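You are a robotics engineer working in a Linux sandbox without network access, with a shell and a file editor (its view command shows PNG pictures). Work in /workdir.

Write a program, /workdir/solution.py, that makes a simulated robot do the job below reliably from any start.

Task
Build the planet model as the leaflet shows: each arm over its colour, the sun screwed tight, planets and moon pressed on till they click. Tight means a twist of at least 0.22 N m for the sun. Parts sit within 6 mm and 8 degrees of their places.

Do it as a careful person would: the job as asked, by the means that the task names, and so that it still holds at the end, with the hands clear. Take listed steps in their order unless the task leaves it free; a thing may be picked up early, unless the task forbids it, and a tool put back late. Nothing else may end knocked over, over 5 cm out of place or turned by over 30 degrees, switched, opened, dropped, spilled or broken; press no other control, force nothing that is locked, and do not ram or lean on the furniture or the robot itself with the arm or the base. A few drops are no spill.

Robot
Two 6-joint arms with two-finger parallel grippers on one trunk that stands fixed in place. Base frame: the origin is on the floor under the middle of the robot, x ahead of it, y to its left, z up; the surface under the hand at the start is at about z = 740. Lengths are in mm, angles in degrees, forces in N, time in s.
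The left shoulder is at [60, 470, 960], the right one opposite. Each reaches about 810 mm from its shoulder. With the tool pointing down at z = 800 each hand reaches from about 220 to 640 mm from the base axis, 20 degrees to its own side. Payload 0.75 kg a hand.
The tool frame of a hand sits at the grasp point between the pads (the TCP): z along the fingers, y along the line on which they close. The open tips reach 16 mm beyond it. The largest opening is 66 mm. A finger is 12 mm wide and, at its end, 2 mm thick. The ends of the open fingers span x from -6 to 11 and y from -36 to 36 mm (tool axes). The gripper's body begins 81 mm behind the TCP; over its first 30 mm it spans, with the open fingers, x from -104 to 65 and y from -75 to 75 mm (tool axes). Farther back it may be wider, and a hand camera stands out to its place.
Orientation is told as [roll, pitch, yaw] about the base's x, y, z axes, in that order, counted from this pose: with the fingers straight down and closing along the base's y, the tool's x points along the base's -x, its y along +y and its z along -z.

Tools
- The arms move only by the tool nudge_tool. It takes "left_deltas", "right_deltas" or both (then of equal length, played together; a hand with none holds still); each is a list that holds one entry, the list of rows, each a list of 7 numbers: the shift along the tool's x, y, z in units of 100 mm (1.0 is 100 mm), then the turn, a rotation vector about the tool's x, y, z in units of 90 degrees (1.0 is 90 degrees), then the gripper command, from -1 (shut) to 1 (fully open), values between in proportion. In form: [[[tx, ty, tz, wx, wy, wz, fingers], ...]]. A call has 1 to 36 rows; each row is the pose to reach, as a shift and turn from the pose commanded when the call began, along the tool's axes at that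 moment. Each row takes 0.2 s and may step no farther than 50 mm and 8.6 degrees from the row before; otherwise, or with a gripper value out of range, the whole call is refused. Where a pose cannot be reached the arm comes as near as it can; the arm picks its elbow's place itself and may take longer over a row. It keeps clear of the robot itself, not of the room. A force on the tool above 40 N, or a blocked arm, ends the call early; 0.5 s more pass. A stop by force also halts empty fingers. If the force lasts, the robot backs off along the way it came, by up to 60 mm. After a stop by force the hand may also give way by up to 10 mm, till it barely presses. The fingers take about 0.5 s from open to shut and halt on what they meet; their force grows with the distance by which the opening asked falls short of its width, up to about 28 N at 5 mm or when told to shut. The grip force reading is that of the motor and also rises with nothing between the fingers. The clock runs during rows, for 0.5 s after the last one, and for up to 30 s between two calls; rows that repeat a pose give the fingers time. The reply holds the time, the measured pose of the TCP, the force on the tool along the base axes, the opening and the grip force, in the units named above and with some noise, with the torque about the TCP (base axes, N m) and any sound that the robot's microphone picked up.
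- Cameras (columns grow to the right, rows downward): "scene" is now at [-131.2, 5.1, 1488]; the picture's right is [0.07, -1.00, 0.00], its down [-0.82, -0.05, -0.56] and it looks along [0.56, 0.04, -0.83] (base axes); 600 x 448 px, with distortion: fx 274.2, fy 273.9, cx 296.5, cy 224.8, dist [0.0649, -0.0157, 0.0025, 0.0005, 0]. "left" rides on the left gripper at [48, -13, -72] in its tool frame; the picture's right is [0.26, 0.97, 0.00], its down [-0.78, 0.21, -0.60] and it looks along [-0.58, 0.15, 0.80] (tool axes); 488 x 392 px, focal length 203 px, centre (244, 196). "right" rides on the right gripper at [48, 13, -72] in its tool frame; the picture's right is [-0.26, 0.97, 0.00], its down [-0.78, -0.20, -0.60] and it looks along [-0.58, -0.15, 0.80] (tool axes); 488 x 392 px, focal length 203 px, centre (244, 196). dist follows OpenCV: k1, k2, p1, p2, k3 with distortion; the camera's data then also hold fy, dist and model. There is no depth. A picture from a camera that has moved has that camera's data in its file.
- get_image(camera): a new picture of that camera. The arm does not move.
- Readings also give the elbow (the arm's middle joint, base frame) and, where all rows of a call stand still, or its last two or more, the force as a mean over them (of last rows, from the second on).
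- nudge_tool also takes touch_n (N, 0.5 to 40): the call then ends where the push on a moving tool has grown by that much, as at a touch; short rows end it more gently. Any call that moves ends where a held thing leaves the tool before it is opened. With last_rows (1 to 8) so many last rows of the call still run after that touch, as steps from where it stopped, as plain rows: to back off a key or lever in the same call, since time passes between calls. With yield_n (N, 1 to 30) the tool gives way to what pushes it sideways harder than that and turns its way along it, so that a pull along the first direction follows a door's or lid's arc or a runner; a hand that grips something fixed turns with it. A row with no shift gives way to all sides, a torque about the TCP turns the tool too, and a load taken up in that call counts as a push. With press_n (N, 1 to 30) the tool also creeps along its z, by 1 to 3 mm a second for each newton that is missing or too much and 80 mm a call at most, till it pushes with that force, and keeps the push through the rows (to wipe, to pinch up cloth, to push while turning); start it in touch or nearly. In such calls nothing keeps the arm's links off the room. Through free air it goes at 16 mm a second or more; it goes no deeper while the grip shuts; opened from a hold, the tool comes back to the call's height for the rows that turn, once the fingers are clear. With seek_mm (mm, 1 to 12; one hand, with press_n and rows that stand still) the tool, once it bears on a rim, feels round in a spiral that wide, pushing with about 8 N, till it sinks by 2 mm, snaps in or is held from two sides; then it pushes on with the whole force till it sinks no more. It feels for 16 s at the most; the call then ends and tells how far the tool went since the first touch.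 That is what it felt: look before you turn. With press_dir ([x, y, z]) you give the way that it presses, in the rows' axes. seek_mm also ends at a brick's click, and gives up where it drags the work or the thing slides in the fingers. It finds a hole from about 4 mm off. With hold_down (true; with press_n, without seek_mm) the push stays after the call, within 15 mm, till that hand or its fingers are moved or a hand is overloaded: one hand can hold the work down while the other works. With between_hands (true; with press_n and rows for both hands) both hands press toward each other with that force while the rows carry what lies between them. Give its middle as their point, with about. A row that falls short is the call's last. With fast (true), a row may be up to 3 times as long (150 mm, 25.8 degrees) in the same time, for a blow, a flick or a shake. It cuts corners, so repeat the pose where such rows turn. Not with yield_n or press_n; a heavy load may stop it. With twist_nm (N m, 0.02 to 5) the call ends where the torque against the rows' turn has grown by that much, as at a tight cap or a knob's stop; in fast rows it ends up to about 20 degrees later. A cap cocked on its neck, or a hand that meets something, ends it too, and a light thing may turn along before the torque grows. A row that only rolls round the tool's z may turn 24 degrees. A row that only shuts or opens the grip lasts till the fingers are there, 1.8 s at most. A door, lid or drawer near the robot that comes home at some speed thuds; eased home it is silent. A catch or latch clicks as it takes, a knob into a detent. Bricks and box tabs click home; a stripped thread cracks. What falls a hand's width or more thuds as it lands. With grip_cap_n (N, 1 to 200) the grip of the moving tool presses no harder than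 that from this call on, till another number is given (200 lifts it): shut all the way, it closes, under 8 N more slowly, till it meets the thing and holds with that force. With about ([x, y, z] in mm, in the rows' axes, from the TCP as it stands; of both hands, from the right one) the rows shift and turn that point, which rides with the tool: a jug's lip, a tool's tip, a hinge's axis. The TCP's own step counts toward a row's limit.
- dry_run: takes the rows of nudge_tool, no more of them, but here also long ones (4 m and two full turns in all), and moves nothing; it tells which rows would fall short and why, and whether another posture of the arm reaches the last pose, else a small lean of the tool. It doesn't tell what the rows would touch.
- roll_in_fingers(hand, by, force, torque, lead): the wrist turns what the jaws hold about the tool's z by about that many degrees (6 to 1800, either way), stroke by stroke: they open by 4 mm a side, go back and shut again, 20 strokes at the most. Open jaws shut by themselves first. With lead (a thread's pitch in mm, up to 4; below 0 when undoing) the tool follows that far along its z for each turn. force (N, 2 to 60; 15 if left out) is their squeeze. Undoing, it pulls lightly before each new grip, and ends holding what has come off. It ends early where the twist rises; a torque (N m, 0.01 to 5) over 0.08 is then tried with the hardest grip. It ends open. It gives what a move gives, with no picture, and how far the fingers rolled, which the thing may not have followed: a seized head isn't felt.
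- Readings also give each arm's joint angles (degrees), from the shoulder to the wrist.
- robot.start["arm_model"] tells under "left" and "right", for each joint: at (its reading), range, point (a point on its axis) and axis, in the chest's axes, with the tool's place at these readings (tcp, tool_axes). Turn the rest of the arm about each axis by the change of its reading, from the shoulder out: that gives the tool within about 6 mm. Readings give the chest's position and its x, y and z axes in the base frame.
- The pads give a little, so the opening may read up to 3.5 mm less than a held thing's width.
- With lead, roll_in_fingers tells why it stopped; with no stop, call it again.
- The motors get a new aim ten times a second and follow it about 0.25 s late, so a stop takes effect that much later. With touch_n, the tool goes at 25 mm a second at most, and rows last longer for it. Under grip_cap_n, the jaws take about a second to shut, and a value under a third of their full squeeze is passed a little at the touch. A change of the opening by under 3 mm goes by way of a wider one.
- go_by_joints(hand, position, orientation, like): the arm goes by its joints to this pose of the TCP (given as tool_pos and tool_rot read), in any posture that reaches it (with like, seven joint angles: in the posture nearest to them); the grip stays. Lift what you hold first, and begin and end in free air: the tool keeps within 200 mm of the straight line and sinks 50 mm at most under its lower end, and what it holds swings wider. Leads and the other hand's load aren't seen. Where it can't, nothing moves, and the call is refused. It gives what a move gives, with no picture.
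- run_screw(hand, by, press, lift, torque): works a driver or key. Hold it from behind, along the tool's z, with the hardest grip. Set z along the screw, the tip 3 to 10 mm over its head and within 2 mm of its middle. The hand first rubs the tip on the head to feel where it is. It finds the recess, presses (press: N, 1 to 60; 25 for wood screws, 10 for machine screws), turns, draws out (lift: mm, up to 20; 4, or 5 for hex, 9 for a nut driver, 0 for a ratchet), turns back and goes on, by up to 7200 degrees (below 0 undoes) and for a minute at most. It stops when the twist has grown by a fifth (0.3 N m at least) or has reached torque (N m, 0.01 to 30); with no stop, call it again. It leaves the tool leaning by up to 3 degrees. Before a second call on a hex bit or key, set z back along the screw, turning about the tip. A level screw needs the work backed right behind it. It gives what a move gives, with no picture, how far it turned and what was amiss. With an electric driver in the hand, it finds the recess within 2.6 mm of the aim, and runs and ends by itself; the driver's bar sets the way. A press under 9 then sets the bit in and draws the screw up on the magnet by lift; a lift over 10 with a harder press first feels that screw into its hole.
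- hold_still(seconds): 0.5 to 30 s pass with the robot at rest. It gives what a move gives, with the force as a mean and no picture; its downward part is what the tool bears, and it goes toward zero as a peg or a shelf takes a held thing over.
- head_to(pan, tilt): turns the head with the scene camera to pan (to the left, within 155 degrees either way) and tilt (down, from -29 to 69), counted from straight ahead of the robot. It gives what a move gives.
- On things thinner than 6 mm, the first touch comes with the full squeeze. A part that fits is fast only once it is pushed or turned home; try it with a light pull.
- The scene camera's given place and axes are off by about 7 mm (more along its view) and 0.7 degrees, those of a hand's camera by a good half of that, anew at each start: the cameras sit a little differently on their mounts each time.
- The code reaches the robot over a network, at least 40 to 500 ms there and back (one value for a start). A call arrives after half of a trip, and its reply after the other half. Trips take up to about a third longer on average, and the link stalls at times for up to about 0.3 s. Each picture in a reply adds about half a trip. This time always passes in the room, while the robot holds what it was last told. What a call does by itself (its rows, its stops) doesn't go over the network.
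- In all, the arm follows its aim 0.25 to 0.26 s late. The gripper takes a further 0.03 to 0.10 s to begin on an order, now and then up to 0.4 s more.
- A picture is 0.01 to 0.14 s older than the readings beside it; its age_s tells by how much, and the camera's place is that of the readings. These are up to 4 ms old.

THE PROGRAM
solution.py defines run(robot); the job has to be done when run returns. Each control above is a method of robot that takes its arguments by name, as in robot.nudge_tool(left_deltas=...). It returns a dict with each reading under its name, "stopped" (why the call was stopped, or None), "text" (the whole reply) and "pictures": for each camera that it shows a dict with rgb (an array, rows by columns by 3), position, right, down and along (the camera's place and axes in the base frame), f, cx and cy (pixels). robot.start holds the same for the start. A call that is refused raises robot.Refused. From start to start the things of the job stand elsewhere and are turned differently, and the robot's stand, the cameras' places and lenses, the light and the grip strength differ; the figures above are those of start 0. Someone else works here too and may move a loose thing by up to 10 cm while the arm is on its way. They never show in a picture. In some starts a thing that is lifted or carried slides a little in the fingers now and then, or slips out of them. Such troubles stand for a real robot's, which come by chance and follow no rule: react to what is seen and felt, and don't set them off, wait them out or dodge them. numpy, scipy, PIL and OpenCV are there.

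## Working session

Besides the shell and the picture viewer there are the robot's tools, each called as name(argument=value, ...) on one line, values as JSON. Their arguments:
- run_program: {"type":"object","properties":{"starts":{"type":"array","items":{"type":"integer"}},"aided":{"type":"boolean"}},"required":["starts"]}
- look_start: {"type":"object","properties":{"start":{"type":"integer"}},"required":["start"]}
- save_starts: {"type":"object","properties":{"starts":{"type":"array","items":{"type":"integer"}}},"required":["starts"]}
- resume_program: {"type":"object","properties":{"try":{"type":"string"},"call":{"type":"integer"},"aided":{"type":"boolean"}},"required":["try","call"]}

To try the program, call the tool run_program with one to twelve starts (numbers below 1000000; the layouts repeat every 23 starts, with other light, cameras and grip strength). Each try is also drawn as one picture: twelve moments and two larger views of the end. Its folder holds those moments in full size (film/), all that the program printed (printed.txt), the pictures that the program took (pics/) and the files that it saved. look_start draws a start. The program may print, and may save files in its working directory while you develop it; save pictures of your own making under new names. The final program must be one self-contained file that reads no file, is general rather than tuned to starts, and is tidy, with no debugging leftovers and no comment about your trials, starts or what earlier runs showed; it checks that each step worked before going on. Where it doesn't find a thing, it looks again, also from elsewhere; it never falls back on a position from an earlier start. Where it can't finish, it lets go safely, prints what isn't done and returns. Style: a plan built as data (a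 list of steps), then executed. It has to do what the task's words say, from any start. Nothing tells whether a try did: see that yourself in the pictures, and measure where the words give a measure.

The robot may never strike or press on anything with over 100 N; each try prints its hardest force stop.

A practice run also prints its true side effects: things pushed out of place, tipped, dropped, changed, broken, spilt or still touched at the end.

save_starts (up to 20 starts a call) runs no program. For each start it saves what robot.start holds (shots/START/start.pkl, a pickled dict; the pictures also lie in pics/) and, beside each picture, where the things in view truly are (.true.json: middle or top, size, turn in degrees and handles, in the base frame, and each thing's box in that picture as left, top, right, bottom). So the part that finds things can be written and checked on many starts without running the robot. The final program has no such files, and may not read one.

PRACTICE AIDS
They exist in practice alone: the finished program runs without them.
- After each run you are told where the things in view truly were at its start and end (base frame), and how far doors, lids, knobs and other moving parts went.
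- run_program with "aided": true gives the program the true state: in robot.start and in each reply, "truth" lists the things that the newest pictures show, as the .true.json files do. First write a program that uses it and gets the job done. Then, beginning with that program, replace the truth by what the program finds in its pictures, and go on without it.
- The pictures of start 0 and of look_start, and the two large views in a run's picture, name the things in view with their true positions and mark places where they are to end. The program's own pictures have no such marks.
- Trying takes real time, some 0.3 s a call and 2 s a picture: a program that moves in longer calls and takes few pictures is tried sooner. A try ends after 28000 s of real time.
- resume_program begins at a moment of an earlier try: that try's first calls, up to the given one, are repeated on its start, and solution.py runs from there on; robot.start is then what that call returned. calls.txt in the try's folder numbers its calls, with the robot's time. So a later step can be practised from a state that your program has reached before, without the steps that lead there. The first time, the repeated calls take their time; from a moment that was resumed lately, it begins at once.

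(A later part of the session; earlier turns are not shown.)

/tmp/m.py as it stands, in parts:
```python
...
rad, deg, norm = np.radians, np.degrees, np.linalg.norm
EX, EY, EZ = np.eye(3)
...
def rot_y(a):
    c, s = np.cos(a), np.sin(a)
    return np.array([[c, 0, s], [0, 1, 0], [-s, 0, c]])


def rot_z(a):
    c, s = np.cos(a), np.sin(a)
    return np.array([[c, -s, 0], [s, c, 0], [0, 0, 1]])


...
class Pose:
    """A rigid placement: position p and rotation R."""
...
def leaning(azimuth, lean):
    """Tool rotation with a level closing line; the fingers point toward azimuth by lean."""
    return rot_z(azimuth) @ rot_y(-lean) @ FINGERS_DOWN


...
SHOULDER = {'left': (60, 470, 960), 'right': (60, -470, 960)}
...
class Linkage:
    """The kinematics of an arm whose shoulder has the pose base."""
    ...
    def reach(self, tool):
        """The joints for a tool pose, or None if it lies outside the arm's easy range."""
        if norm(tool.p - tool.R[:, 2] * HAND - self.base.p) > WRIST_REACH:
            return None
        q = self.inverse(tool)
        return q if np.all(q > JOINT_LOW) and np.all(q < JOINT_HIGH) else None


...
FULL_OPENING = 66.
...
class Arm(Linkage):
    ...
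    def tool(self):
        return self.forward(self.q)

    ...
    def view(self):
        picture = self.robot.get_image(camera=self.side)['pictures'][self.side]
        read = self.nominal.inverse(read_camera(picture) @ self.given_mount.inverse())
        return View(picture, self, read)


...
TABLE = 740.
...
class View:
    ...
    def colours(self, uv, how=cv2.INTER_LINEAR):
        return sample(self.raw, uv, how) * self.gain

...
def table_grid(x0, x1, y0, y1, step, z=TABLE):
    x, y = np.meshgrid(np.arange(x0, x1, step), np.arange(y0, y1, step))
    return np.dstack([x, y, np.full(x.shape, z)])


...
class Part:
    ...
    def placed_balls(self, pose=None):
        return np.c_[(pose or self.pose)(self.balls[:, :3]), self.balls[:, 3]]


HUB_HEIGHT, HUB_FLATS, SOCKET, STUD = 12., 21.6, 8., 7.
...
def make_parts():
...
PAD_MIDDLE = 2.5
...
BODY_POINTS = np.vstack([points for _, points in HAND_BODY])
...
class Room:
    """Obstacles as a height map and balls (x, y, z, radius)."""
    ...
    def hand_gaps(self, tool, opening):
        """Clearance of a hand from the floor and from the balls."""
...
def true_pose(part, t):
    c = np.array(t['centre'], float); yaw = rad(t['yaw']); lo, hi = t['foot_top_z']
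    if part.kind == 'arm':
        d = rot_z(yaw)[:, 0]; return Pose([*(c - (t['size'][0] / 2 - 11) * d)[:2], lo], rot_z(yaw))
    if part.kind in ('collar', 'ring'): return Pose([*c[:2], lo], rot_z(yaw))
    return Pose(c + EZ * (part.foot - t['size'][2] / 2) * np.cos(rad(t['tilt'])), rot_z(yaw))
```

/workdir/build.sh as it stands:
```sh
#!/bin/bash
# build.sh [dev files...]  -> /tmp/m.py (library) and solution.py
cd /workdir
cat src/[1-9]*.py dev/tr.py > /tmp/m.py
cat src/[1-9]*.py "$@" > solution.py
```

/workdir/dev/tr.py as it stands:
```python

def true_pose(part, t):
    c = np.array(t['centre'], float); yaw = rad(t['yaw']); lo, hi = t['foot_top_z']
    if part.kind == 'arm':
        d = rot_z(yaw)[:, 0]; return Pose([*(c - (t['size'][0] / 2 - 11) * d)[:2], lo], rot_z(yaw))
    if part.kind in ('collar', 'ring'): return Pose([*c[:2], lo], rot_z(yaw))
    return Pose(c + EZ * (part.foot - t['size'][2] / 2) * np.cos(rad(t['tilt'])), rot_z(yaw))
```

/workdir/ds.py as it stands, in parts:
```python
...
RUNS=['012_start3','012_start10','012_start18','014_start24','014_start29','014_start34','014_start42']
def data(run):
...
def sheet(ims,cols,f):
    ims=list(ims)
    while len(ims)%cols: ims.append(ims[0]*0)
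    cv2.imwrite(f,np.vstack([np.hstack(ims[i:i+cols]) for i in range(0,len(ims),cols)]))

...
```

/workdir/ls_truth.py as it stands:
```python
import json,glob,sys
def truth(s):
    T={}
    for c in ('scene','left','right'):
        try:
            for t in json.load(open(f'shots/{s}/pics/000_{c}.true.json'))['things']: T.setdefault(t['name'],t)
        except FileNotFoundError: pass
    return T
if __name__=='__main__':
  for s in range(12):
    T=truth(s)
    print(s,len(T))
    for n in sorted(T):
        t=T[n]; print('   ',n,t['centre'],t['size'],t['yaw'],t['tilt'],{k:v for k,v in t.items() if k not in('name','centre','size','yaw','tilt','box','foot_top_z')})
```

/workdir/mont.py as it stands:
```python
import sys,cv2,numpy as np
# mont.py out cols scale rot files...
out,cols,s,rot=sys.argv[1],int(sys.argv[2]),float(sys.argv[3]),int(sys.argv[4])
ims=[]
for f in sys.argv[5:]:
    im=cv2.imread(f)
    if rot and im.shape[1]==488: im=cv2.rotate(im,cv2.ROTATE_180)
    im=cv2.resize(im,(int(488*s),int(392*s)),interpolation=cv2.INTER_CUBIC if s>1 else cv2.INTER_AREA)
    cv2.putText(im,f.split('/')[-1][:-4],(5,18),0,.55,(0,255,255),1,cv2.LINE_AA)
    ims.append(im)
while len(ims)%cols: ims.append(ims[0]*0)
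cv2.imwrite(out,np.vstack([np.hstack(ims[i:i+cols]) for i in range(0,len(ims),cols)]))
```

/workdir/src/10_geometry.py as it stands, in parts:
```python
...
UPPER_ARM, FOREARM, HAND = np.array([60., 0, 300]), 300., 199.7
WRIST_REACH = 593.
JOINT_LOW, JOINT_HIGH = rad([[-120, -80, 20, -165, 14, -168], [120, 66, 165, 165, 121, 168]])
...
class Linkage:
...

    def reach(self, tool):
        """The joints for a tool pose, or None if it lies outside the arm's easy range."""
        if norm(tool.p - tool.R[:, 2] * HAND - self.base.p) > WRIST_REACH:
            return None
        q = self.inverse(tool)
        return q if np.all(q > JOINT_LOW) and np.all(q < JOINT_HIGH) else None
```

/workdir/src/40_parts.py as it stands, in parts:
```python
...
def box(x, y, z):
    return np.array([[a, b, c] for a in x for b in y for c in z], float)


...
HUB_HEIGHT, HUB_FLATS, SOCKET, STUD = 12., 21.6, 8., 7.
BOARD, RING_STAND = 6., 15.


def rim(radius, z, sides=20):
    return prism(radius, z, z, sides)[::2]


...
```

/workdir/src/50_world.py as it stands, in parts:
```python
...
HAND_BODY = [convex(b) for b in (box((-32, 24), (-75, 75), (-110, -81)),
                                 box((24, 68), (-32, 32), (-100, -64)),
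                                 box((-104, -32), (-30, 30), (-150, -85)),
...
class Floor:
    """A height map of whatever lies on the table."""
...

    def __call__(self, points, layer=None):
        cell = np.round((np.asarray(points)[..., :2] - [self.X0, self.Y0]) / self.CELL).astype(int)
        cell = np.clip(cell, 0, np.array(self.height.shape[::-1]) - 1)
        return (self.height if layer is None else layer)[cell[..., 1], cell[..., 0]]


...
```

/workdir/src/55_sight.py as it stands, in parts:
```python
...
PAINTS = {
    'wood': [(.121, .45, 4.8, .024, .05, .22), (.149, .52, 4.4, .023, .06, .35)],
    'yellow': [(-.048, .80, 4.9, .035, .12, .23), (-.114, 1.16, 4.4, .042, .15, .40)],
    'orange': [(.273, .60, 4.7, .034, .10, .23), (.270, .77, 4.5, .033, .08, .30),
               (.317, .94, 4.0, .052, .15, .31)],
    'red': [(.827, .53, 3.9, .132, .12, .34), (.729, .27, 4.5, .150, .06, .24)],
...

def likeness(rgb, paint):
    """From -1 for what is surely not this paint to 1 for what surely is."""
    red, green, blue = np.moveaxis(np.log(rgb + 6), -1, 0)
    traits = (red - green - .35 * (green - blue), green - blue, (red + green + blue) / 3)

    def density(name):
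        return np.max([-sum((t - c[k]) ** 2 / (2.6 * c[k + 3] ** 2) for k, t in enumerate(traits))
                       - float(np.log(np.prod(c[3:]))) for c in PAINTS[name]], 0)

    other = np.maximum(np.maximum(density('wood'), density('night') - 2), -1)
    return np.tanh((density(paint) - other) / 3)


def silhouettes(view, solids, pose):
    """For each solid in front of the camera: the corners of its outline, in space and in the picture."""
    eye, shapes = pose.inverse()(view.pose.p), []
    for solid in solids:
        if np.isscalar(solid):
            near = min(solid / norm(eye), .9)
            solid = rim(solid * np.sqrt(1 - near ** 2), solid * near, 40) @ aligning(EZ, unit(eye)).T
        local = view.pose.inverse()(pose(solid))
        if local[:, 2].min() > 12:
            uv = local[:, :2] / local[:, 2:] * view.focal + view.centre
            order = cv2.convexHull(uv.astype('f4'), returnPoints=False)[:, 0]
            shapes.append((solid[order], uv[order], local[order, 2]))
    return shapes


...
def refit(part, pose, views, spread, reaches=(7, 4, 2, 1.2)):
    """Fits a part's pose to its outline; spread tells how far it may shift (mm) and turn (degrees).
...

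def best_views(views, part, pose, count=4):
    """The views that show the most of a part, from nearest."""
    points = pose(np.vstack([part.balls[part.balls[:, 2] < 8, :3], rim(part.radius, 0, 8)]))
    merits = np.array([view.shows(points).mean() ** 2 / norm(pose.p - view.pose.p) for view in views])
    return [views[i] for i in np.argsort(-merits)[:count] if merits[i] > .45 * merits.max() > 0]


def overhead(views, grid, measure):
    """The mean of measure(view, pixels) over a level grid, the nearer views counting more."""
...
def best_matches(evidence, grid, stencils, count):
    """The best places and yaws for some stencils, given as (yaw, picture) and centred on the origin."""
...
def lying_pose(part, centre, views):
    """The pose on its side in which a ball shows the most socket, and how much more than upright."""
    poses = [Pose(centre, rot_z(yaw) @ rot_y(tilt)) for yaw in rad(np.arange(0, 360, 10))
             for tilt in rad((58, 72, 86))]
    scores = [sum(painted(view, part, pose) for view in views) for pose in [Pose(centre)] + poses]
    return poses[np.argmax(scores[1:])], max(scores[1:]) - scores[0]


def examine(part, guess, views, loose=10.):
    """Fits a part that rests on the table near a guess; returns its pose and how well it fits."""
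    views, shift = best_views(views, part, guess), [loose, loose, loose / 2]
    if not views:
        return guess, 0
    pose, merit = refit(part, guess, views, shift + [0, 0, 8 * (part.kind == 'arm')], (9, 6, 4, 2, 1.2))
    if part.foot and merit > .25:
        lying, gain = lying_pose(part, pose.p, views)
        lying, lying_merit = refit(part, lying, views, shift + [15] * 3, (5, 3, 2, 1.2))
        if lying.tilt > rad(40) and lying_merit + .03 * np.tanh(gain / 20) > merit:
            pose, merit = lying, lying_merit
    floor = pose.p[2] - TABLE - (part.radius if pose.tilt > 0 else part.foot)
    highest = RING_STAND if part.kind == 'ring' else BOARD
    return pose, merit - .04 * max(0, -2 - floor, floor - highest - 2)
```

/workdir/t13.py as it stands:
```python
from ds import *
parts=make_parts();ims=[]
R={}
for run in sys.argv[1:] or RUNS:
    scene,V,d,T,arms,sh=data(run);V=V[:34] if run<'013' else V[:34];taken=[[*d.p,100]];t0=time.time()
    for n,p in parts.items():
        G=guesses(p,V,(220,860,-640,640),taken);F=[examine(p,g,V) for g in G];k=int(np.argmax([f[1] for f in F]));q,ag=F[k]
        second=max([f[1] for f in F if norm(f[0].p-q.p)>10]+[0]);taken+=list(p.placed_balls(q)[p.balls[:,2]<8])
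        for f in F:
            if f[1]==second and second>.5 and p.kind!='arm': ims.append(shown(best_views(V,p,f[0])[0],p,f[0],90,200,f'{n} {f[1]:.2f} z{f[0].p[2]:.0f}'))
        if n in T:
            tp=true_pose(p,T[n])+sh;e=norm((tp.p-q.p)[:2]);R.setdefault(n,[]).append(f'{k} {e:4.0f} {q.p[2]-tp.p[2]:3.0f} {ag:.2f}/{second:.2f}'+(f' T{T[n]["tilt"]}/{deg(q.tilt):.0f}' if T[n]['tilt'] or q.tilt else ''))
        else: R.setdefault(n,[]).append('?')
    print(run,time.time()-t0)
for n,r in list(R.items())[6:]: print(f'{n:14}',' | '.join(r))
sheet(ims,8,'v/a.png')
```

View /workdir/v/a.png

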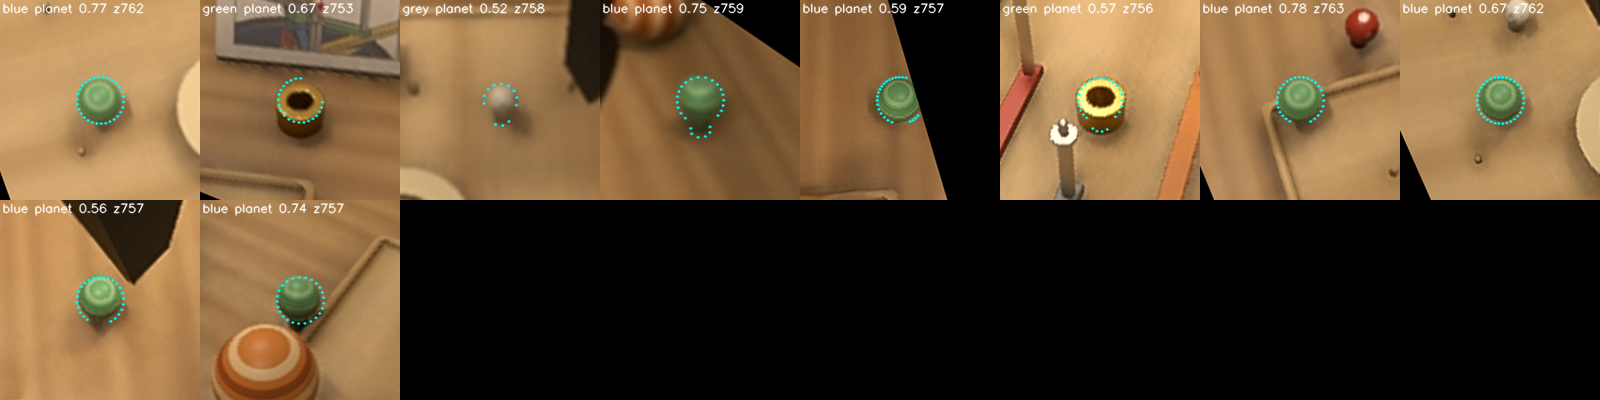

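```bash
cd /workdir && python3 - <<'E'
s=open('src/55_sight.py').read()
a=s.index('def likeness');b=s.index('def silhouettes')
s=s[:a]+'''CLUSTERS = np.vstack(list(PAINTS.values()))
CLUSTER_PAINT = np.array([name for name, clusters in PAINTS.items() for _ in clusters])
LOOK_ALIKE = ({'grey', 'white', 'cream'}, {'yellow', 'brass', 'gold'})


def likeness(rgb, paint):
    """From -1 for what is surely not this paint to 1 for what surely is."""
    traits = np.log(rgb + 6) @ np.array([[1, 0, 1 / 3], [-1.35, 1, 1 / 3], [.35, -1, 1 / 3]], 'f4')
    middles, weights = CLUSTERS[:, :3], 1 / (2.6 * CLUSTERS[:, 3:] ** 2)
    density = (np.concatenate([traits, -traits * traits], -1) @ np.c_[2 * weights * middles, weights].T.astype('f4')
               - ((weights * middles ** 2).sum(1) + np.log(CLUSTERS[:, 3:]).sum(1)).astype('f4'))
    kin = next((group for group in LOOK_ALIKE if paint in group), {paint})
    handicap = np.array([99 if name in kin else 2 * (name != 'wood') for name in CLUSTER_PAINT], 'f4')
    other = np.maximum((density - handicap).max(-1), -1)
    return np.tanh((density[..., CLUSTER_PAINT == paint].max(-1) - other) / 3)


'''+s[b:]
s=s.replace("}\n\n\nCLUSTERS","}\nCLUSTERS")
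open('src/55_sight.py','w').write(s)
E
./build.sh; cat > t14.py <<'E'
from ds import *
ims=[]
for run in RUNS[2:4]:
    scene,V,d,T,arms,sh=data(run);V=V[:34]
    grid=table_grid(220,860,-640,640,2,746)
    def ridge(view,uv):
        l=np.log(view.colours(uv).sum(2)+20)
        return np.minimum(abs(cv2.GaussianBlur(l,(0,0),.7)-cv2.GaussianBlur(l,(0,0),2.5)),.06)
    e=overhead(V,grid,ridge);c=np.dstack([overhead(V,grid,lambda v,uv:v.colours(uv)[...,k]) for k in(2,1,0)])
    ims+=[np.rot90(c.clip(0,255).astype('u1')[:,:,:],1)[:,::-1],np.rot90(np.dstack([(e*4200).clip(0,255).astype('u1')]*3),1)[:,::-1]]
    print([(k,t['centre'],t['size'],t['yaw'],t['foot_top_z']) for k,t in T.items() if 'board' in k])
sheet(ims,2,'v/a.png')
E
python3 t14.py
```

```text
[]
[]
```

View /workdir/v/a.png

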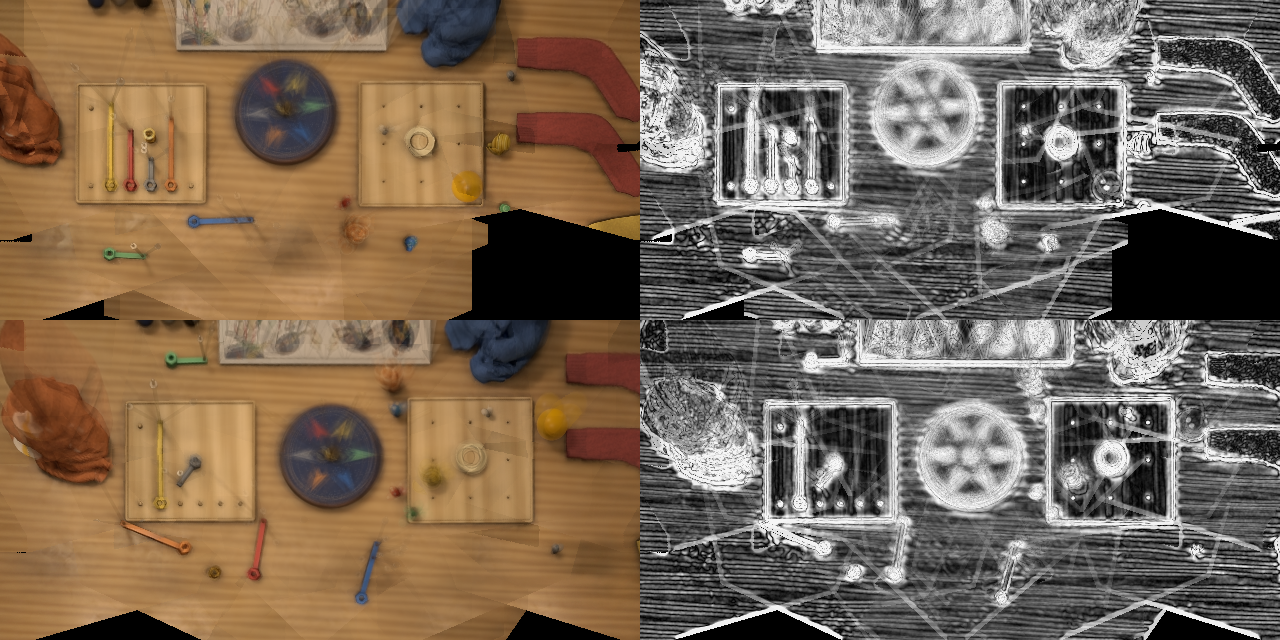

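```bash
cd /workdir && python3 - <<'E'
s=open('src/50_world.py').read()
s=s.replace('''    def __call__(self, points, layer=None):
        cell = np.round((np.asarray(points)[..., :2] - [self.X0, self.Y0]) / self.CELL).astype(int)
        cell = np.clip(cell, 0, np.array(self.height.shape[::-1]) - 1)
        return (self.height if layer is None else layer)[cell[..., 1], cell[..., 0]]
''','''    def cells(self, points):
        cell = np.round((np.asarray(points)[..., :2] - [self.X0, self.Y0]) / self.CELL).astype('i4')
        return np.clip(cell, 0, np.array(self.height.shape[::-1], 'i4') - 1)

    def __call__(self, points):
        cell = self.cells(points)
        return self.height[cell[..., 1], cell[..., 0]]

    def lay(self, points):
        """Sets the ground under a convex shape to the shape's top."""
        cv2.fillConvexPoly(self.height, cv2.convexHull(self.cells(points)), float(points[:, 2].max()))

    def under(self, other):
        """This ground with another height map on top of it."""
        floor = copy(self)
        floor.height = np.maximum(self.height, other)
        return floor
''')
open('src/50_world.py','w').write(s)
s=open('src/40_parts.py').read()
s=s.replace("BOARD, RING_STAND = 6., 15.\n","""BOARD, BOARD_RIM, PEG, RING_STAND = 6., 9., 13., 15.
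# The boards' half sizes and pegs; the ring's stand is in the middle of the second.
BOARDS = (((119, 129), [(-85, y) for y in range(-100, 101, 40)] + [(72, 100)]),
          ((125, 125), [(x, y) for x in (-75, 0, 75) for y in (-75, 0, 75)]))
""")
open('src/40_parts.py','w').write(s)
s=open('src/55_sight.py').read()
a=s.index('def examine')
s=s[:a]+'''def examine(part, guess, views, ground):
    """Fits a part that rests on the ground near a guess; returns its pose and how well it fits."""
    def judged(pose, merit):
        floors = ground(pose.p + rim(part.radius / 2, 0, 8))
        above = pose.p[2] - (part.radius if part.foot and pose.tilt > 0 else part.foot)
        amiss = max(floors.min() - above, above - floors.max(), 0) - 2
        return pose, merit - np.clip(.03 * amiss, 0, .3)

    views, shift = best_views(views, part, guess), [10, 10, 5]
    if not views:
        return guess, 0
    turning = [0, 0, 8 * (part.kind == 'arm')]
    fits = [judged(*refit(part, guess, views, shift + turning, (9, 6, 4, 2, 1.2)))]
    if part.foot and fits[0][1] > .1:
        lying, gain = lying_pose(part, fits[0][0].p, views)
        lying, merit = judged(*refit(part, lying, views, shift + [15] * 3, (5, 3, 2, 1.2)))
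        fits += [(lying, merit + .03 * np.tanh(gain / 20 - 1))] * int(lying.tilt > rad(40))
    return max(fits, key=lambda fit: fit[1])


def find_boards(views):
    """The poses of the two parts boards, by their rims and their paler wood."""
    def ridges(view, uv):
        light = np.log(view.colours(uv).sum(2) + 20)
        return np.minimum(abs(cv2.GaussianBlur(light, (0, 0), .7) - cv2.GaussianBlur(light, (0, 0), 2.5)), .06)

    grid, poses = table_grid(*WORK_AREA, 2, TABLE + BOARD), []
    evidence, cells = overhead(views, grid, ridges), table_grid(-160, 161, -160, 161, 2, 0)
    for (size, _), side in zip(BOARDS, (1, -1)):
        stencils = []
        for yaw in rad(np.arange(-10, 10.1)):
            out = (abs(cells @ rot_z(yaw))[..., :2] - size).max(2)
            edge, beside = abs(out + 2) < 5, (abs(out + 2) > 8) & (abs(out + 2) < 16)
            stencils.append((yaw, (edge / edge.sum() - beside / beside.sum()).astype('f4')))
        poses += best_matches(evidence * (side * grid[..., 1] > 0), grid, stencils, 1)
    return [pose - EZ * BOARD for pose in poses]


def board_ground(poses):
    ground = Floor()
    for pose, ((x, y), pegs) in zip(poses, BOARDS):
        ground.lay(pose(box((-x, x), (-y, y), (BOARD_RIM,))))
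        ground.lay(pose(box((6 - x, x - 6), (6 - y, y - 6), (BOARD,))))
    ground.lay(poses[1](rim(16, RING_STAND)))
    return ground
'''
s=s.replace("def best_views(","WORK_AREA = (220, 880, -660, 660)\n\n\ndef best_views(")
open('src/55_sight.py','w').write(s)
s=open('t13.py').read()
s=s.replace("t0=time.time()\n","t0=time.time();B=find_boards(V);ground=board_ground(B);print([(b.p-d.p,deg(b.yaw)) for b in B],np.array(T['planet ring']['centre'])+sh-B[1].p)\n").replace("examine(p,g,V)","examine(p,g,V,ground)").replace("sheet(ims","if ims: sheet(ims").replace("    print(run,time.time()-t0)\n","")
open('t13.py','w').write(s)
E
./build.sh; time python3 t13.py
```

```text
[(array([ 68.03, 288.08, -20.5 ]), np.float64(0.0)), (array([  70.03, -273.92,  -20.5 ]), np.float64(0.0))] [-0.03  0.92 17.  ]
[(array([-13.03, 259.27, -20.49]), np.float64(0.0)), (array([ -21.03, -298.73,  -20.49]), np.float64(-1.0))] [ 5.03 -1.27 16.99]
[(array([-60.36, 287.52, -20.49]), np.float64(0.0)), (array([ -58.36, -272.48,  -20.49]), np.float64(0.0))] [ 0.36  0.48 16.99]
[(array([ -5.76, 279.49, -20.5 ]), np.float64(0.0)), (array([  -3.76, -280.51,  -20.5 ]), np.float64(0.0))] [-1.24  0.51 17.  ]
[(array([ -1.91, 283.31, -20.5 ]), np.float64(0.0)), (array([  -3.91, -280.69,  -20.5 ]), np.float64(0.0))] [-1.09  0.69 17.  ]
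[(array([-21.67, 269.43, -20.51]), np.float64(0.0)), (array([ -23.67, -290.57,  -20.51]), np.float64(0.0))] [ 0.67  0.57 17.01]
[(array([ -0.22, 277.01, -20.51]), np.float64(0.0)), (array([  -6.22, -282.99,  -20.51]), np.float64(-1.0))] [ 4.22 -0.01 17.01]
sun            1    1  -0 0.79/0.20 | ? | 0    1   1 0.83/0.14 | 0    2   0 0.83/0.00 | 0    2  -2 0.74/0.10 | 0    1   1 0.78/0.21 | 0    3  -0 0.86/0.21
yellow planet  2    2  -0 0.81/0.00 | 0    5  -2 0.72/0.00 | 0    3   5 0.37/0.14 T57/110 | 0    2  -1 0.87/0.14 | 0    3  -0 0.67/0.24 | 0    2   0 0.76/0.29 T57/59 | 0    4  -1 0.88/0.26
orange planet  0    2  -3 0.68/0.09 T61/60 | 0    3  -2 0.71/0.18 T82/72 | 0    1  -1 0.77/0.13 | 0    2  -2 0.68/0.09 | 0    4  -1 0.79/0.17 T79/79 | 0    1  -1 0.71/0.16 | 0    1  -2 0.55/0.13
red planet     0    1  -1 0.84/0.40 | 0    3  -1 0.77/0.15 | 0    1   1 0.85/0.35 | 0    1  -0 0.87/0.11 | 0    1  -0 0.81/0.19 | 0    1   1 0.82/0.19 | 0    3  -1 0.70/0.00
blue planet    0    2  -1 0.83/0.27 | 0    2  -0 0.79/0.37 | 0    4  -1 0.84/0.37 T70/71 | 0    1  -0 0.84/0.37 | 0    1   1 0.87/0.33 | 0    1   1 0.79/0.38 | 0    3  -1 0.83/0.27
green planet   0    1  -2 0.85/0.00 | 0    3   1 0.78/0.20 | 2    1  -1 0.75/0.17 | 0    1  -1 0.81/0.36 | 0    1  -0 0.87/0.48 | 0    0  -1 0.72/0.23 | 3    1  -0 0.79/0.18
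grey planet    0    3   4 0.55/0.48 T78/87 | 0    2   1 0.78/0.44 | 0    1  -1 0.73/0.42 | 0    3  -0 0.76/0.45 | 1    2  -1 0.81/0.27 | 0    1   1 0.83/0.48 | 0    4  -1 0.77/0.41
white moon     2    1  -0 0.73/0.32 | 1    3   3 0.73/0.00 T82/65 | 1    1   0 0.75/0.41 | 1    2  -1 0.71/0.36 | 1    1  -1 0.68/0.28 | 0    0  -0 0.73/0.32 | 0    4  -1 0.78/0.26
brass collar   0    1  -1 0.90/0.14 | 0    4  -1 0.73/0.17 | 0    2  -1 0.82/0.00 | 0    1   0 0.87/0.19 | 0    1  -1 0.89/0.18 | 0    2  -1 0.86/0.16 | 0    2  -1 0.89/0.17
planet ring    0    1  -1 0.86/0.00 | 0    3   0 0.92/0.00 | 3    0  -0 0.81/0.00 | 2    2  -0 0.86/0.00 | 1    1   0 0.85/0.00 | 1    1   0 0.89/0.00 | 0    2  -0 0.86/0.00
real	2m12.366s
user	2m10.177s
sys	0m1.771s
```

```bash
cd /workdir && cat > src/60_holds.py <<'E'


# ------------------------------------------------------ ways to hold a part

TIP = 16.3
SPINS = [Pose(R=rot_z(a)) for a in rad(np.arange(0, 360, 15))]


@dataclass
class Hold:
    """The tool's pose in a part's frame, the width that it grips and its opening on the way in."""
    tool: Pose
    width: float
    opening: float
    cost: float = 0

    def spun(self, spin):
        return replace(self, tool=spin @ self.tool)


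def hold_at(point, azimuth, lean, overlap, width, play, cost, middle=PAD_MIDDLE):
    R = leaning(azimuth, lean)
    return Hold(Pose(point - R @ [middle, 0, TIP - overlap], R), width, min(width + play, FULL_OPENING), cost)


def holds(part, for_fitting):
    """Groups of holds; those of a group differ only by a spin that leaves the part's shape as it is."""
    groups = []
    for lean in rad(np.arange(0, 76, 7.5)):
        cost, low = (lean / .7) ** 2, (5 - 5 * np.sin(lean)) / np.cos(lean)
        if part.kind == 'arm':
            groups += [[hold_at(EZ * 8, azimuth, lean, max(low, 1.5), HUB_FLATS, 14, cost)]
                       for azimuth in rad((30, 150, -30, -150))]
            x, height = part.pins[0]
            if not for_fitting and lean > rad(44) and height > 60:
                groups += [[hold_at([x, 0, height - 32], azimuth, lean, 7, 6, 20, cost + 2)]
                           for azimuth in rad(np.arange(0, 360, 15))]
            continue
        if part.kind == 'collar':
            hold = hold_at(EZ * 9, 0, lean, low + 1, 22, 14, cost)
        elif part.kind == 'ring':
            hold = hold_at(EZ * 2, 0, lean, 5, 58, 8, cost)
        elif part.kind == 'sun':
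            if for_fitting and lean > 0:
                continue
            hold = hold_at(np.zeros(3), 0, lean, 9, 50, 16, cost, 0 if for_fitting else PAD_MIDDLE)
        else:
            overlap = min(8, part.radius - (3.5 if part.pose.tilt > .3 else 2))
            width = 2 * max(part.radius, *(solid[:, 0].max() for solid in part.solids[1:]))
            hold = hold_at(np.zeros(3), 0, lean, overlap, width, 14, ((lean - .5) / .5) ** 2)
        groups.append([hold.spun(spin) for spin in SPINS])
    return groups


def effort(arm, room, tool, opening, rises=(0, 12, 30, 60)):
    """How awkward it is to come down to a tool pose; infinite where the arm cannot."""
    qs = [arm.reach(tool)]
    if qs[0] is None:
        return np.inf
    floor, things = room.hand_gaps(tool, opening)
    for rise in rises[1:]:
        if min(floor, things - 1) < .5 or arm.reach(tool + EZ * rise) is None:
            return np.inf
        things = min(things, room.hand_gaps(tool + EZ * rise, opening)[1])
    low = min(floor, (tool(BODY_POINTS)[:, 2] - room.floor(tool(BODY_POINTS))).min() / 4)
    q = qs[0]
    return (np.inf if min(low, things - 1) < .5 else
            6 / things + .7 / low + (q[3] / 1.1) ** 2 + (.4 / q[4]) ** 4 + (q[5] / 2.4) ** 4)


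def cheapest(options):
    return min(options, key=lambda option: option[0], default=(np.inf,))


def plan_transfer(arms, room, part, targets, for_fitting):
    """The best (cost, arm, hold, target) to take a part from where it is to one of some (cost, pose)."""
    plans = []
    for arm in arms:
        for group in holds(part, for_fitting):
            cost, hold = cheapest((effort(arm, room, part.pose @ hold.tool, hold.opening), hold) for hold in group)
            if cost < np.inf:
                spins = SPINS if len(group) > 1 else SPINS[:1]
                more, target = cheapest((price + effort(arm, room, pose @ spin @ hold.tool, hold.width + 8),
                                         pose @ spin) for price, pose in targets(arm) for spin in spins)
                plans.append((cost + more + hold.cost, arm, hold, target))
    return cheapest(plans)
E
./build.sh; cat > lay.py <<'E'
from ds import *
from ls_truth import truth
def layout(s):
    T=truth(s);parts=make_parts()
    for n,p in parts.items():
        if n in T:
            p.pose=true_pose(p,T[n])
            if T[n]['tilt']>10: p.pose.R=p.pose.R@rot_y(rad(T[n]['tilt']));p.pose.p[2]=T[n]['foot_top_z'][0]+p.radius
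    t=T['star dial'];dial=Pose([*t['centre'][:2],760.5],rot_z(rad(t['yaw'])))
    r=parts['planet ring'].pose.p;B=[Pose([r[0],r[1]+560,740]),Pose([r[0],r[1],740])]
    return parts,dial,B
E
cat > t15.py <<'E'
from lay import *
arms=[Linkage(Pose(SHOULDER[s])) for s in SHOULDER]
for s in range(23):
    parts,dial,B=layout(s);g=board_ground(B);out=[]
    for n,p in parts.items():
        if p.pose is None: out.append(n+'?');continue
        room=Room(g,np.vstack([q.placed_balls() for q in parts.values() if q.pose and q is not p]))
        c=cheapest((effort(a,room,p.pose@h.tool,h.opening)+h.cost,h) for a in arms for G in holds(p,False) for h in G)
        D=min(norm((p.pose.p-a.base.p)[:2]) for a in arms)
        lean=deg(np.arccos(-(p.pose@c[1].tool).R[2,2]))
        if c[0]==np.inf or lean>40: out.append(f'{n} D{D:.0f} z{p.pose.p[2]:.0f} '+('NONE' if c[0]==np.inf else f'l{lean:.0f} w{c[1].width:.0f}'))
    print(s,out)
E
python3 t15.py
```

```text
0 ['sun?']
1 ['green arm D734 z740 NONE', 'sun?', 'orange planet D732 z768 NONE']
2 ['sun?']
3 ['sun?', 'orange planet D745 z743 NONE', 'grey planet D521 z742 NONE']
4 ['sun?']
5 ['red arm D384 z740 l45 w6', 'sun?', 'grey planet D373 z742 NONE']
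6 ['blue arm D423 z740 l45 w6', 'sun?', 'orange planet D471 z747 NONE']
7 ['sun?', 'brass collar D642 z746 NONE']
8 ['sun?']
9 ['blue arm D641 z740 l45 w6', 'grey arm D561 z746 NONE', 'white moon?']
10 ['blue arm D644 z740 l45 w6', 'sun?', 'white moon D522 z742 NONE']
11 ['sun?', 'yellow planet D533 z737 NONE', 'white moon D717 z754 l45 w13']
12 ['sun?']
13 ['sun?', 'green planet D584 z742 NONE', 'brass collar D598 z746 NONE']
14 ['green arm D647 z740 l45 w6', 'sun?']
15 ['grey arm D439 z746 NONE', 'white moon?', 'brass collar D671 z740 NONE']
16 ['blue planet D633 z744 NONE', 'green planet D696 z758 NONE', 'grey planet?', 'white moon?']
17 ['grey arm D341 z740 NONE', 'orange planet D727 z768 l60 w40', 'white moon?', 'brass collar D707 z740 l45 w22']
18 ['yellow planet D519 z737 NONE', 'blue planet D427 z742 NONE', 'grey planet?']
19 ['white moon?', 'brass collar D715 z740 l45 w22']
20 ['sun?']
21 ['sun?']
22 ['grey arm D647 z746 NONE', 'sun?']
```

```bash
cd /workdir && sed -i "s/p.pose.p\[2\]=T\[n\]\['foot_top_z'\]\[0\]+p.radius/p.pose.p[2]=740+6*(p.pose.p[2]-p.radius>743)+p.radius/" lay.py && cat >> lay.py <<'E'
ORDER=[c+' arm' for c in 'yellow orange red blue green grey'.split()]+['brass collar','sun','green planet','grey planet','white moon','blue planet','yellow planet','orange planet','red planet','planet ring']
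E
cat > t15.py <<'E'
from lay import *
arms=[Linkage(Pose(SHOULDER[s])) for s in SHOULDER]
for s in range(23):
    parts,dial,B=layout(s);g=board_ground(B);out=[]
    for n in ORDER:
        p=parts[n]
        if p.pose is None: continue
        room=Room(g,np.vstack([[0,0,0,1]]+[q.placed_balls() for q in parts.values() if q.pose and q is not p]))
        c=cheapest((effort(a,room,p.pose@h.tool,h.opening)+h.cost,h) for a in arms for G in holds(p,False) for h in G)
        D=min(norm((p.pose.p-a.base.p)[:2]) for a in arms)
        lean=deg(np.arccos(-(p.pose@c[1].tool).R[2,2]))
        if c[0]==np.inf or lean>40: out.append(f'{n} D{D:.0f} {p.pose.p} '+('NONE' if c[0]==np.inf else f'l{lean:.0f} w{c[1].width:.0f}'))
        p.pose=None
    if out: print(s,out)
E
python3 t15.py; python3 mont.py v/a.png 3 1.3 1 runs/011_start3/pics/29[2678]_*.png runs/011_start3/pics/28[59]_*.png
```

```text
1 ['green arm D734 [773.47 297.5  740.  ] NONE', 'orange planet D732 [ 716. -146.  768.] NONE']
3 ['grey planet D521 [ 575.  -392.   747.5] NONE', 'orange planet D745 [642.   5. 760.] NONE']
5 ['red arm D384 [443.47 453.76 740.  ] l45 w6', 'grey planet D373 [ 392.  -300.   747.5] NONE']
6 ['blue arm D423 [385.38 199.8  740.  ] l45 w6']
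9 ['blue arm D641 [681.39 314.05 740.  ] l45 w6']
11 ['white moon D717 [ 676. -104.  754.] l45 w13']
15 ['grey arm D439 [472.91 322.29 746.  ] NONE']
16 ['blue planet D633 [ 663.  -277.   750.5] NONE']
17 ['grey arm D341 [387.21 372.49 740.  ] NONE', 'brass collar D707 [745. 293. 740.] l45 w22', 'orange planet D727 [648.  42. 768.] l60 w40']
19 ['brass collar D715 [662.  84. 740.] l45 w22']
22 ['grey arm D647 [615.86 139.22 746.  ] NONE']
```

View /workdir/v/a.png

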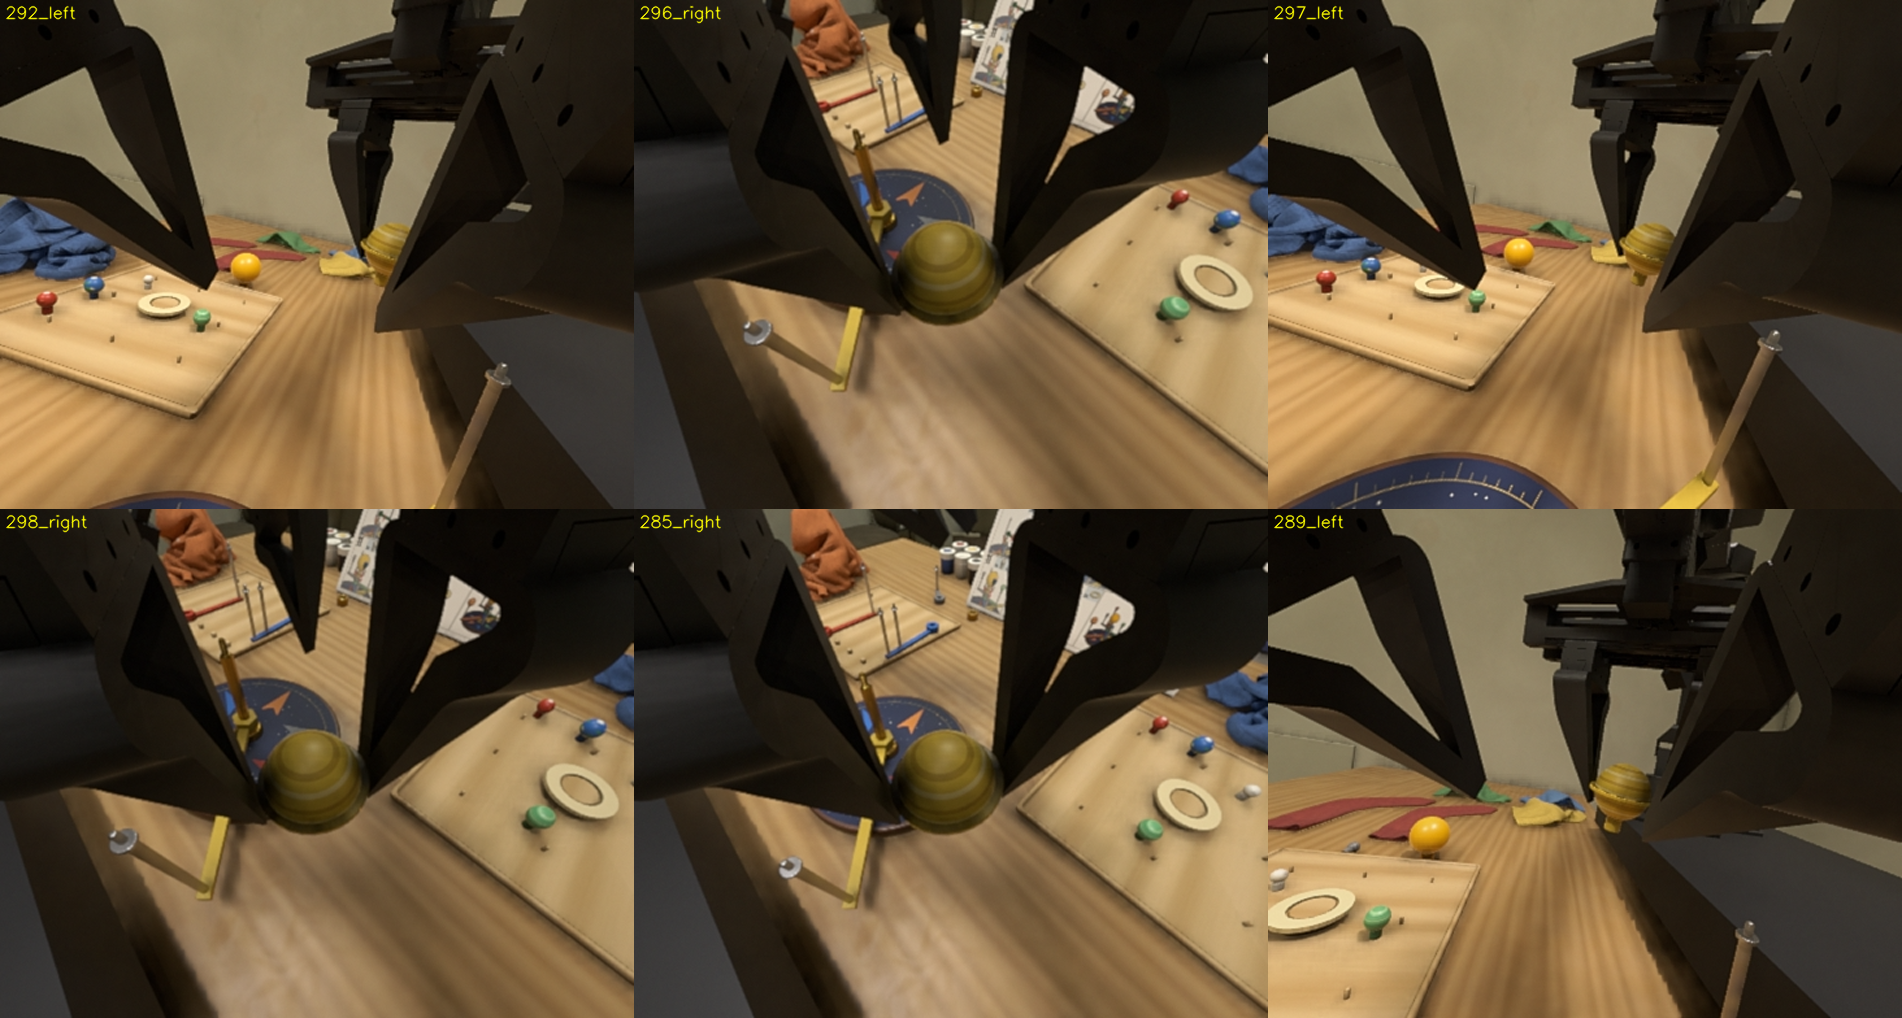

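```bash
cd /workdir && ls runs/014_start24/film; python3 - <<'E'
import cv2,numpy as np
def g(f,r,box,s):
    im=cv2.imread(f)
    if r: im=cv2.rotate(im,cv2.ROTATE_180)
    x0,y0,x1,y1=box;im=cv2.resize(im[y0:y1,x0:x1],(500,500),interpolation=cv2.INTER_CUBIC);return (255*(im/255.)**.45).astype('u1')
a=[g('runs/011_start3/pics/289_left.png',1,(180,0,430,250),2),g('runs/011_start3/pics/292_left.png',1,(200,0,420,220),2),g('shots/0/pics/000_scene.png',0,(170,60,300,190),4)]
cv2.imwrite('v/a.png',np.hstack(a))
E
```

```text
00_0s.png
01_18s.png
02_50s.png
03_75s.png
04_102s.png
05_127s.png
06_170s.png
07_215s.png
08_268s.png
09_339s.png
10_421s.png
11_518s.png
```

View /workdir/v/a.png

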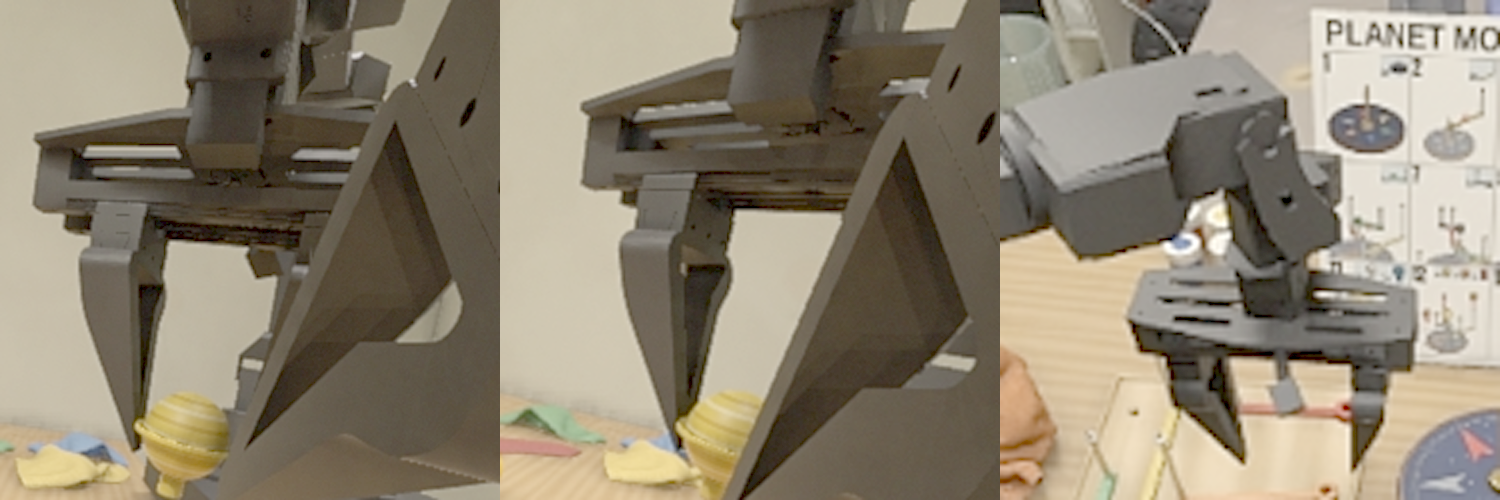

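```bash
cd /workdir && python3 - <<'E'
s=open('src/50_world.py').read()
s=s.replace("box((24, 68), (-32, 32), (-100, -64)),","np.vstack([box((38, 57), (-25, 25), (-65,)), box((24, 68), (-25, 25), (-100, -82))]),")
open('src/50_world.py','w').write(s)
s=open('src/10_geometry.py').read()
s=s.replace("WRIST_REACH = 593.","WRIST_REACH, WRIST_LIMIT = 592., 600.")
s=s.replace('''    def reach(self, tool):
        """The joints for a tool pose, or None if it lies outside the arm's easy range."""
        if norm(tool.p - tool.R[:, 2] * HAND - self.base.p) > WRIST_REACH:''','''    def stretch(self, tool):
        return norm(tool.p - tool.R[:, 2] * HAND - self.base.p)

    def reach(self, tool, limit=WRIST_LIMIT):
        """The joints for a tool pose, or None if it lies outside the arm's range."""
        if self.stretch(tool) > limit:''')
open('src/10_geometry.py','w').write(s)
s=open('src/60_holds.py').read()
a=s.index('def holds');b=s.index('def effort')
s=s[:a]+'''def holds(part, for_fitting, tight):
    """Groups of holds; those of a group differ only by a spin that leaves the part's shape as it is.

    Tight holds are shallower and open less, for parts in narrow places.
    """
    groups, play = [], 9 if tight else 14
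    for lean in rad(np.arange(0, 76, 3.75 if tight else 7.5)):
        cost, overlap = (lean / .7) ** 2, max((5 - 5 * np.sin(lean)) / np.cos(lean), 1.5)
        if part.kind == 'arm':
            groups += [[hold_at(EZ * (8 + 2.5 * tight), azimuth, lean, overlap, HUB_FLATS, play, cost)]
                       for azimuth in rad((30, 150, -30, -150))]
            x, height = part.pins[0]
            if not for_fitting and lean > rad(44):
                groups += [[hold_at([x, 0, height - 30], azimuth, lean, 6, 6, 18, cost + 3)]
                           for azimuth in rad(np.arange(0, 360, 15))]
            continue
        if part.kind == 'collar':
            hold = hold_at(EZ * (9 + 3 * tight), 0, lean, overlap + 1, 22, play, cost)
        elif part.kind == 'ring':
            hold = hold_at(EZ * 2, 0, lean, 5, 58, play, cost)
        elif part.kind == 'sun':
            if for_fitting and lean > 0:
                continue
            hold = hold_at(np.zeros(3), 0, lean, 9, 50, play + 2, cost, 0 if for_fitting else PAD_MIDDLE)
        else:
            overlap = min(8, part.radius - 2) * (.5 if tight else .75 if part.pose.tilt > .3 else 1)
            width = 2 * max(part.radius, *(solid[:, 0].max() for solid in part.solids[1:]))
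            hold = hold_at(np.zeros(3), 0, lean, overlap, width, play, ((lean - .5) / .5) ** 2)
        groups.append([hold.spun(spin) for spin in SPINS])
    return groups


'''+s[b:]
s=s.replace("""+ (q[5] / 2.4) ** 4)""","""+ (q[5] / 2.4) ** 4
            + max(arm.stretch(tool) - WRIST_REACH, 0) / 2)""")
s=s.replace("def plan_transfer(arms, room, part, targets, for_fitting):","def plan_transfer(arms, room, part, targets, for_fitting, tight):").replace("holds(part, for_fitting):\n            cost","holds(part, for_fitting, tight):\n            cost")
open('src/60_holds.py','w').write(s)
s=open('lay.py').read().replace("740+6*(p.pose.p[2]-p.radius>743)+p.radius","740+p.radius").replace("    return parts,dial,B","""    g=board_ground(B)
    for p in parts.values():
        if p.pose and p.pose.tilt>.1: p.pose.p[2]+=min(g(p.pose.p)-740,6)
    return parts,dial,B""")
open('lay.py','w').write(s)
s=open('t15.py').read().replace("effort(a,room,p.pose@h.tool,h.opening)+h.cost,h) for a in arms for G in holds(p,False)","effort(a,room,p.pose@h.tool,h.opening)+h.cost+5*t,h) for a in arms for t in (0,1) for G in holds(p,False,t)").replace("or lean>40","or lean>40 or c[0]>5").replace("w{c[1].width:.0f}","w{c[1].width:.0f} c{c[0]:.1f}")
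open('t15.py','w').write(s)
E
./build.sh; time python3 t15.py
```

```text
1 ['green arm D734 [773.47 297.5  740.  ] NONE', 'orange planet D732 [ 716. -146.  768.] l49 w40 c8.3']
3 ['grey planet D521 [ 575.  -392.   747.5] l22 w15 c6.3', 'orange planet D745 [642.   5. 760.] NONE']
5 ['red arm D384 [443.47 453.76 740.  ] l45 w6 c6.3', 'grey planet D373 [ 392.  -300.   747.5] NONE']
6 ['blue arm D423 [385.38 199.8  740.  ] l45 w6 c5.2']
9 ['blue arm D641 [681.39 314.05 740.  ] l45 w6 c5.2']
11 ['white moon D717 [ 676. -104.  754.] l45 w13 c1.6']
15 ['grey arm D439 [472.91 322.29 746.  ] l0 w22 c5.5']
16 ['blue planet D633 [ 663.  -277.   750.5] NONE']
17 ['grey arm D341 [387.21 372.49 740.  ] l45 w6 c6.2', 'brass collar D707 [745. 293. 740.] l45 w22 c2.5', 'orange planet D727 [648.  42. 768.] l60 w40 c8.0']
19 ['brass collar D715 [662.  84. 740.] l45 w22 c2.7']
22 ['grey arm D647 [615.86 139.22 746.  ] l45 w6 c5.3']
real	1m2.457s
user	1m2.407s
sys	0m0.087s
```

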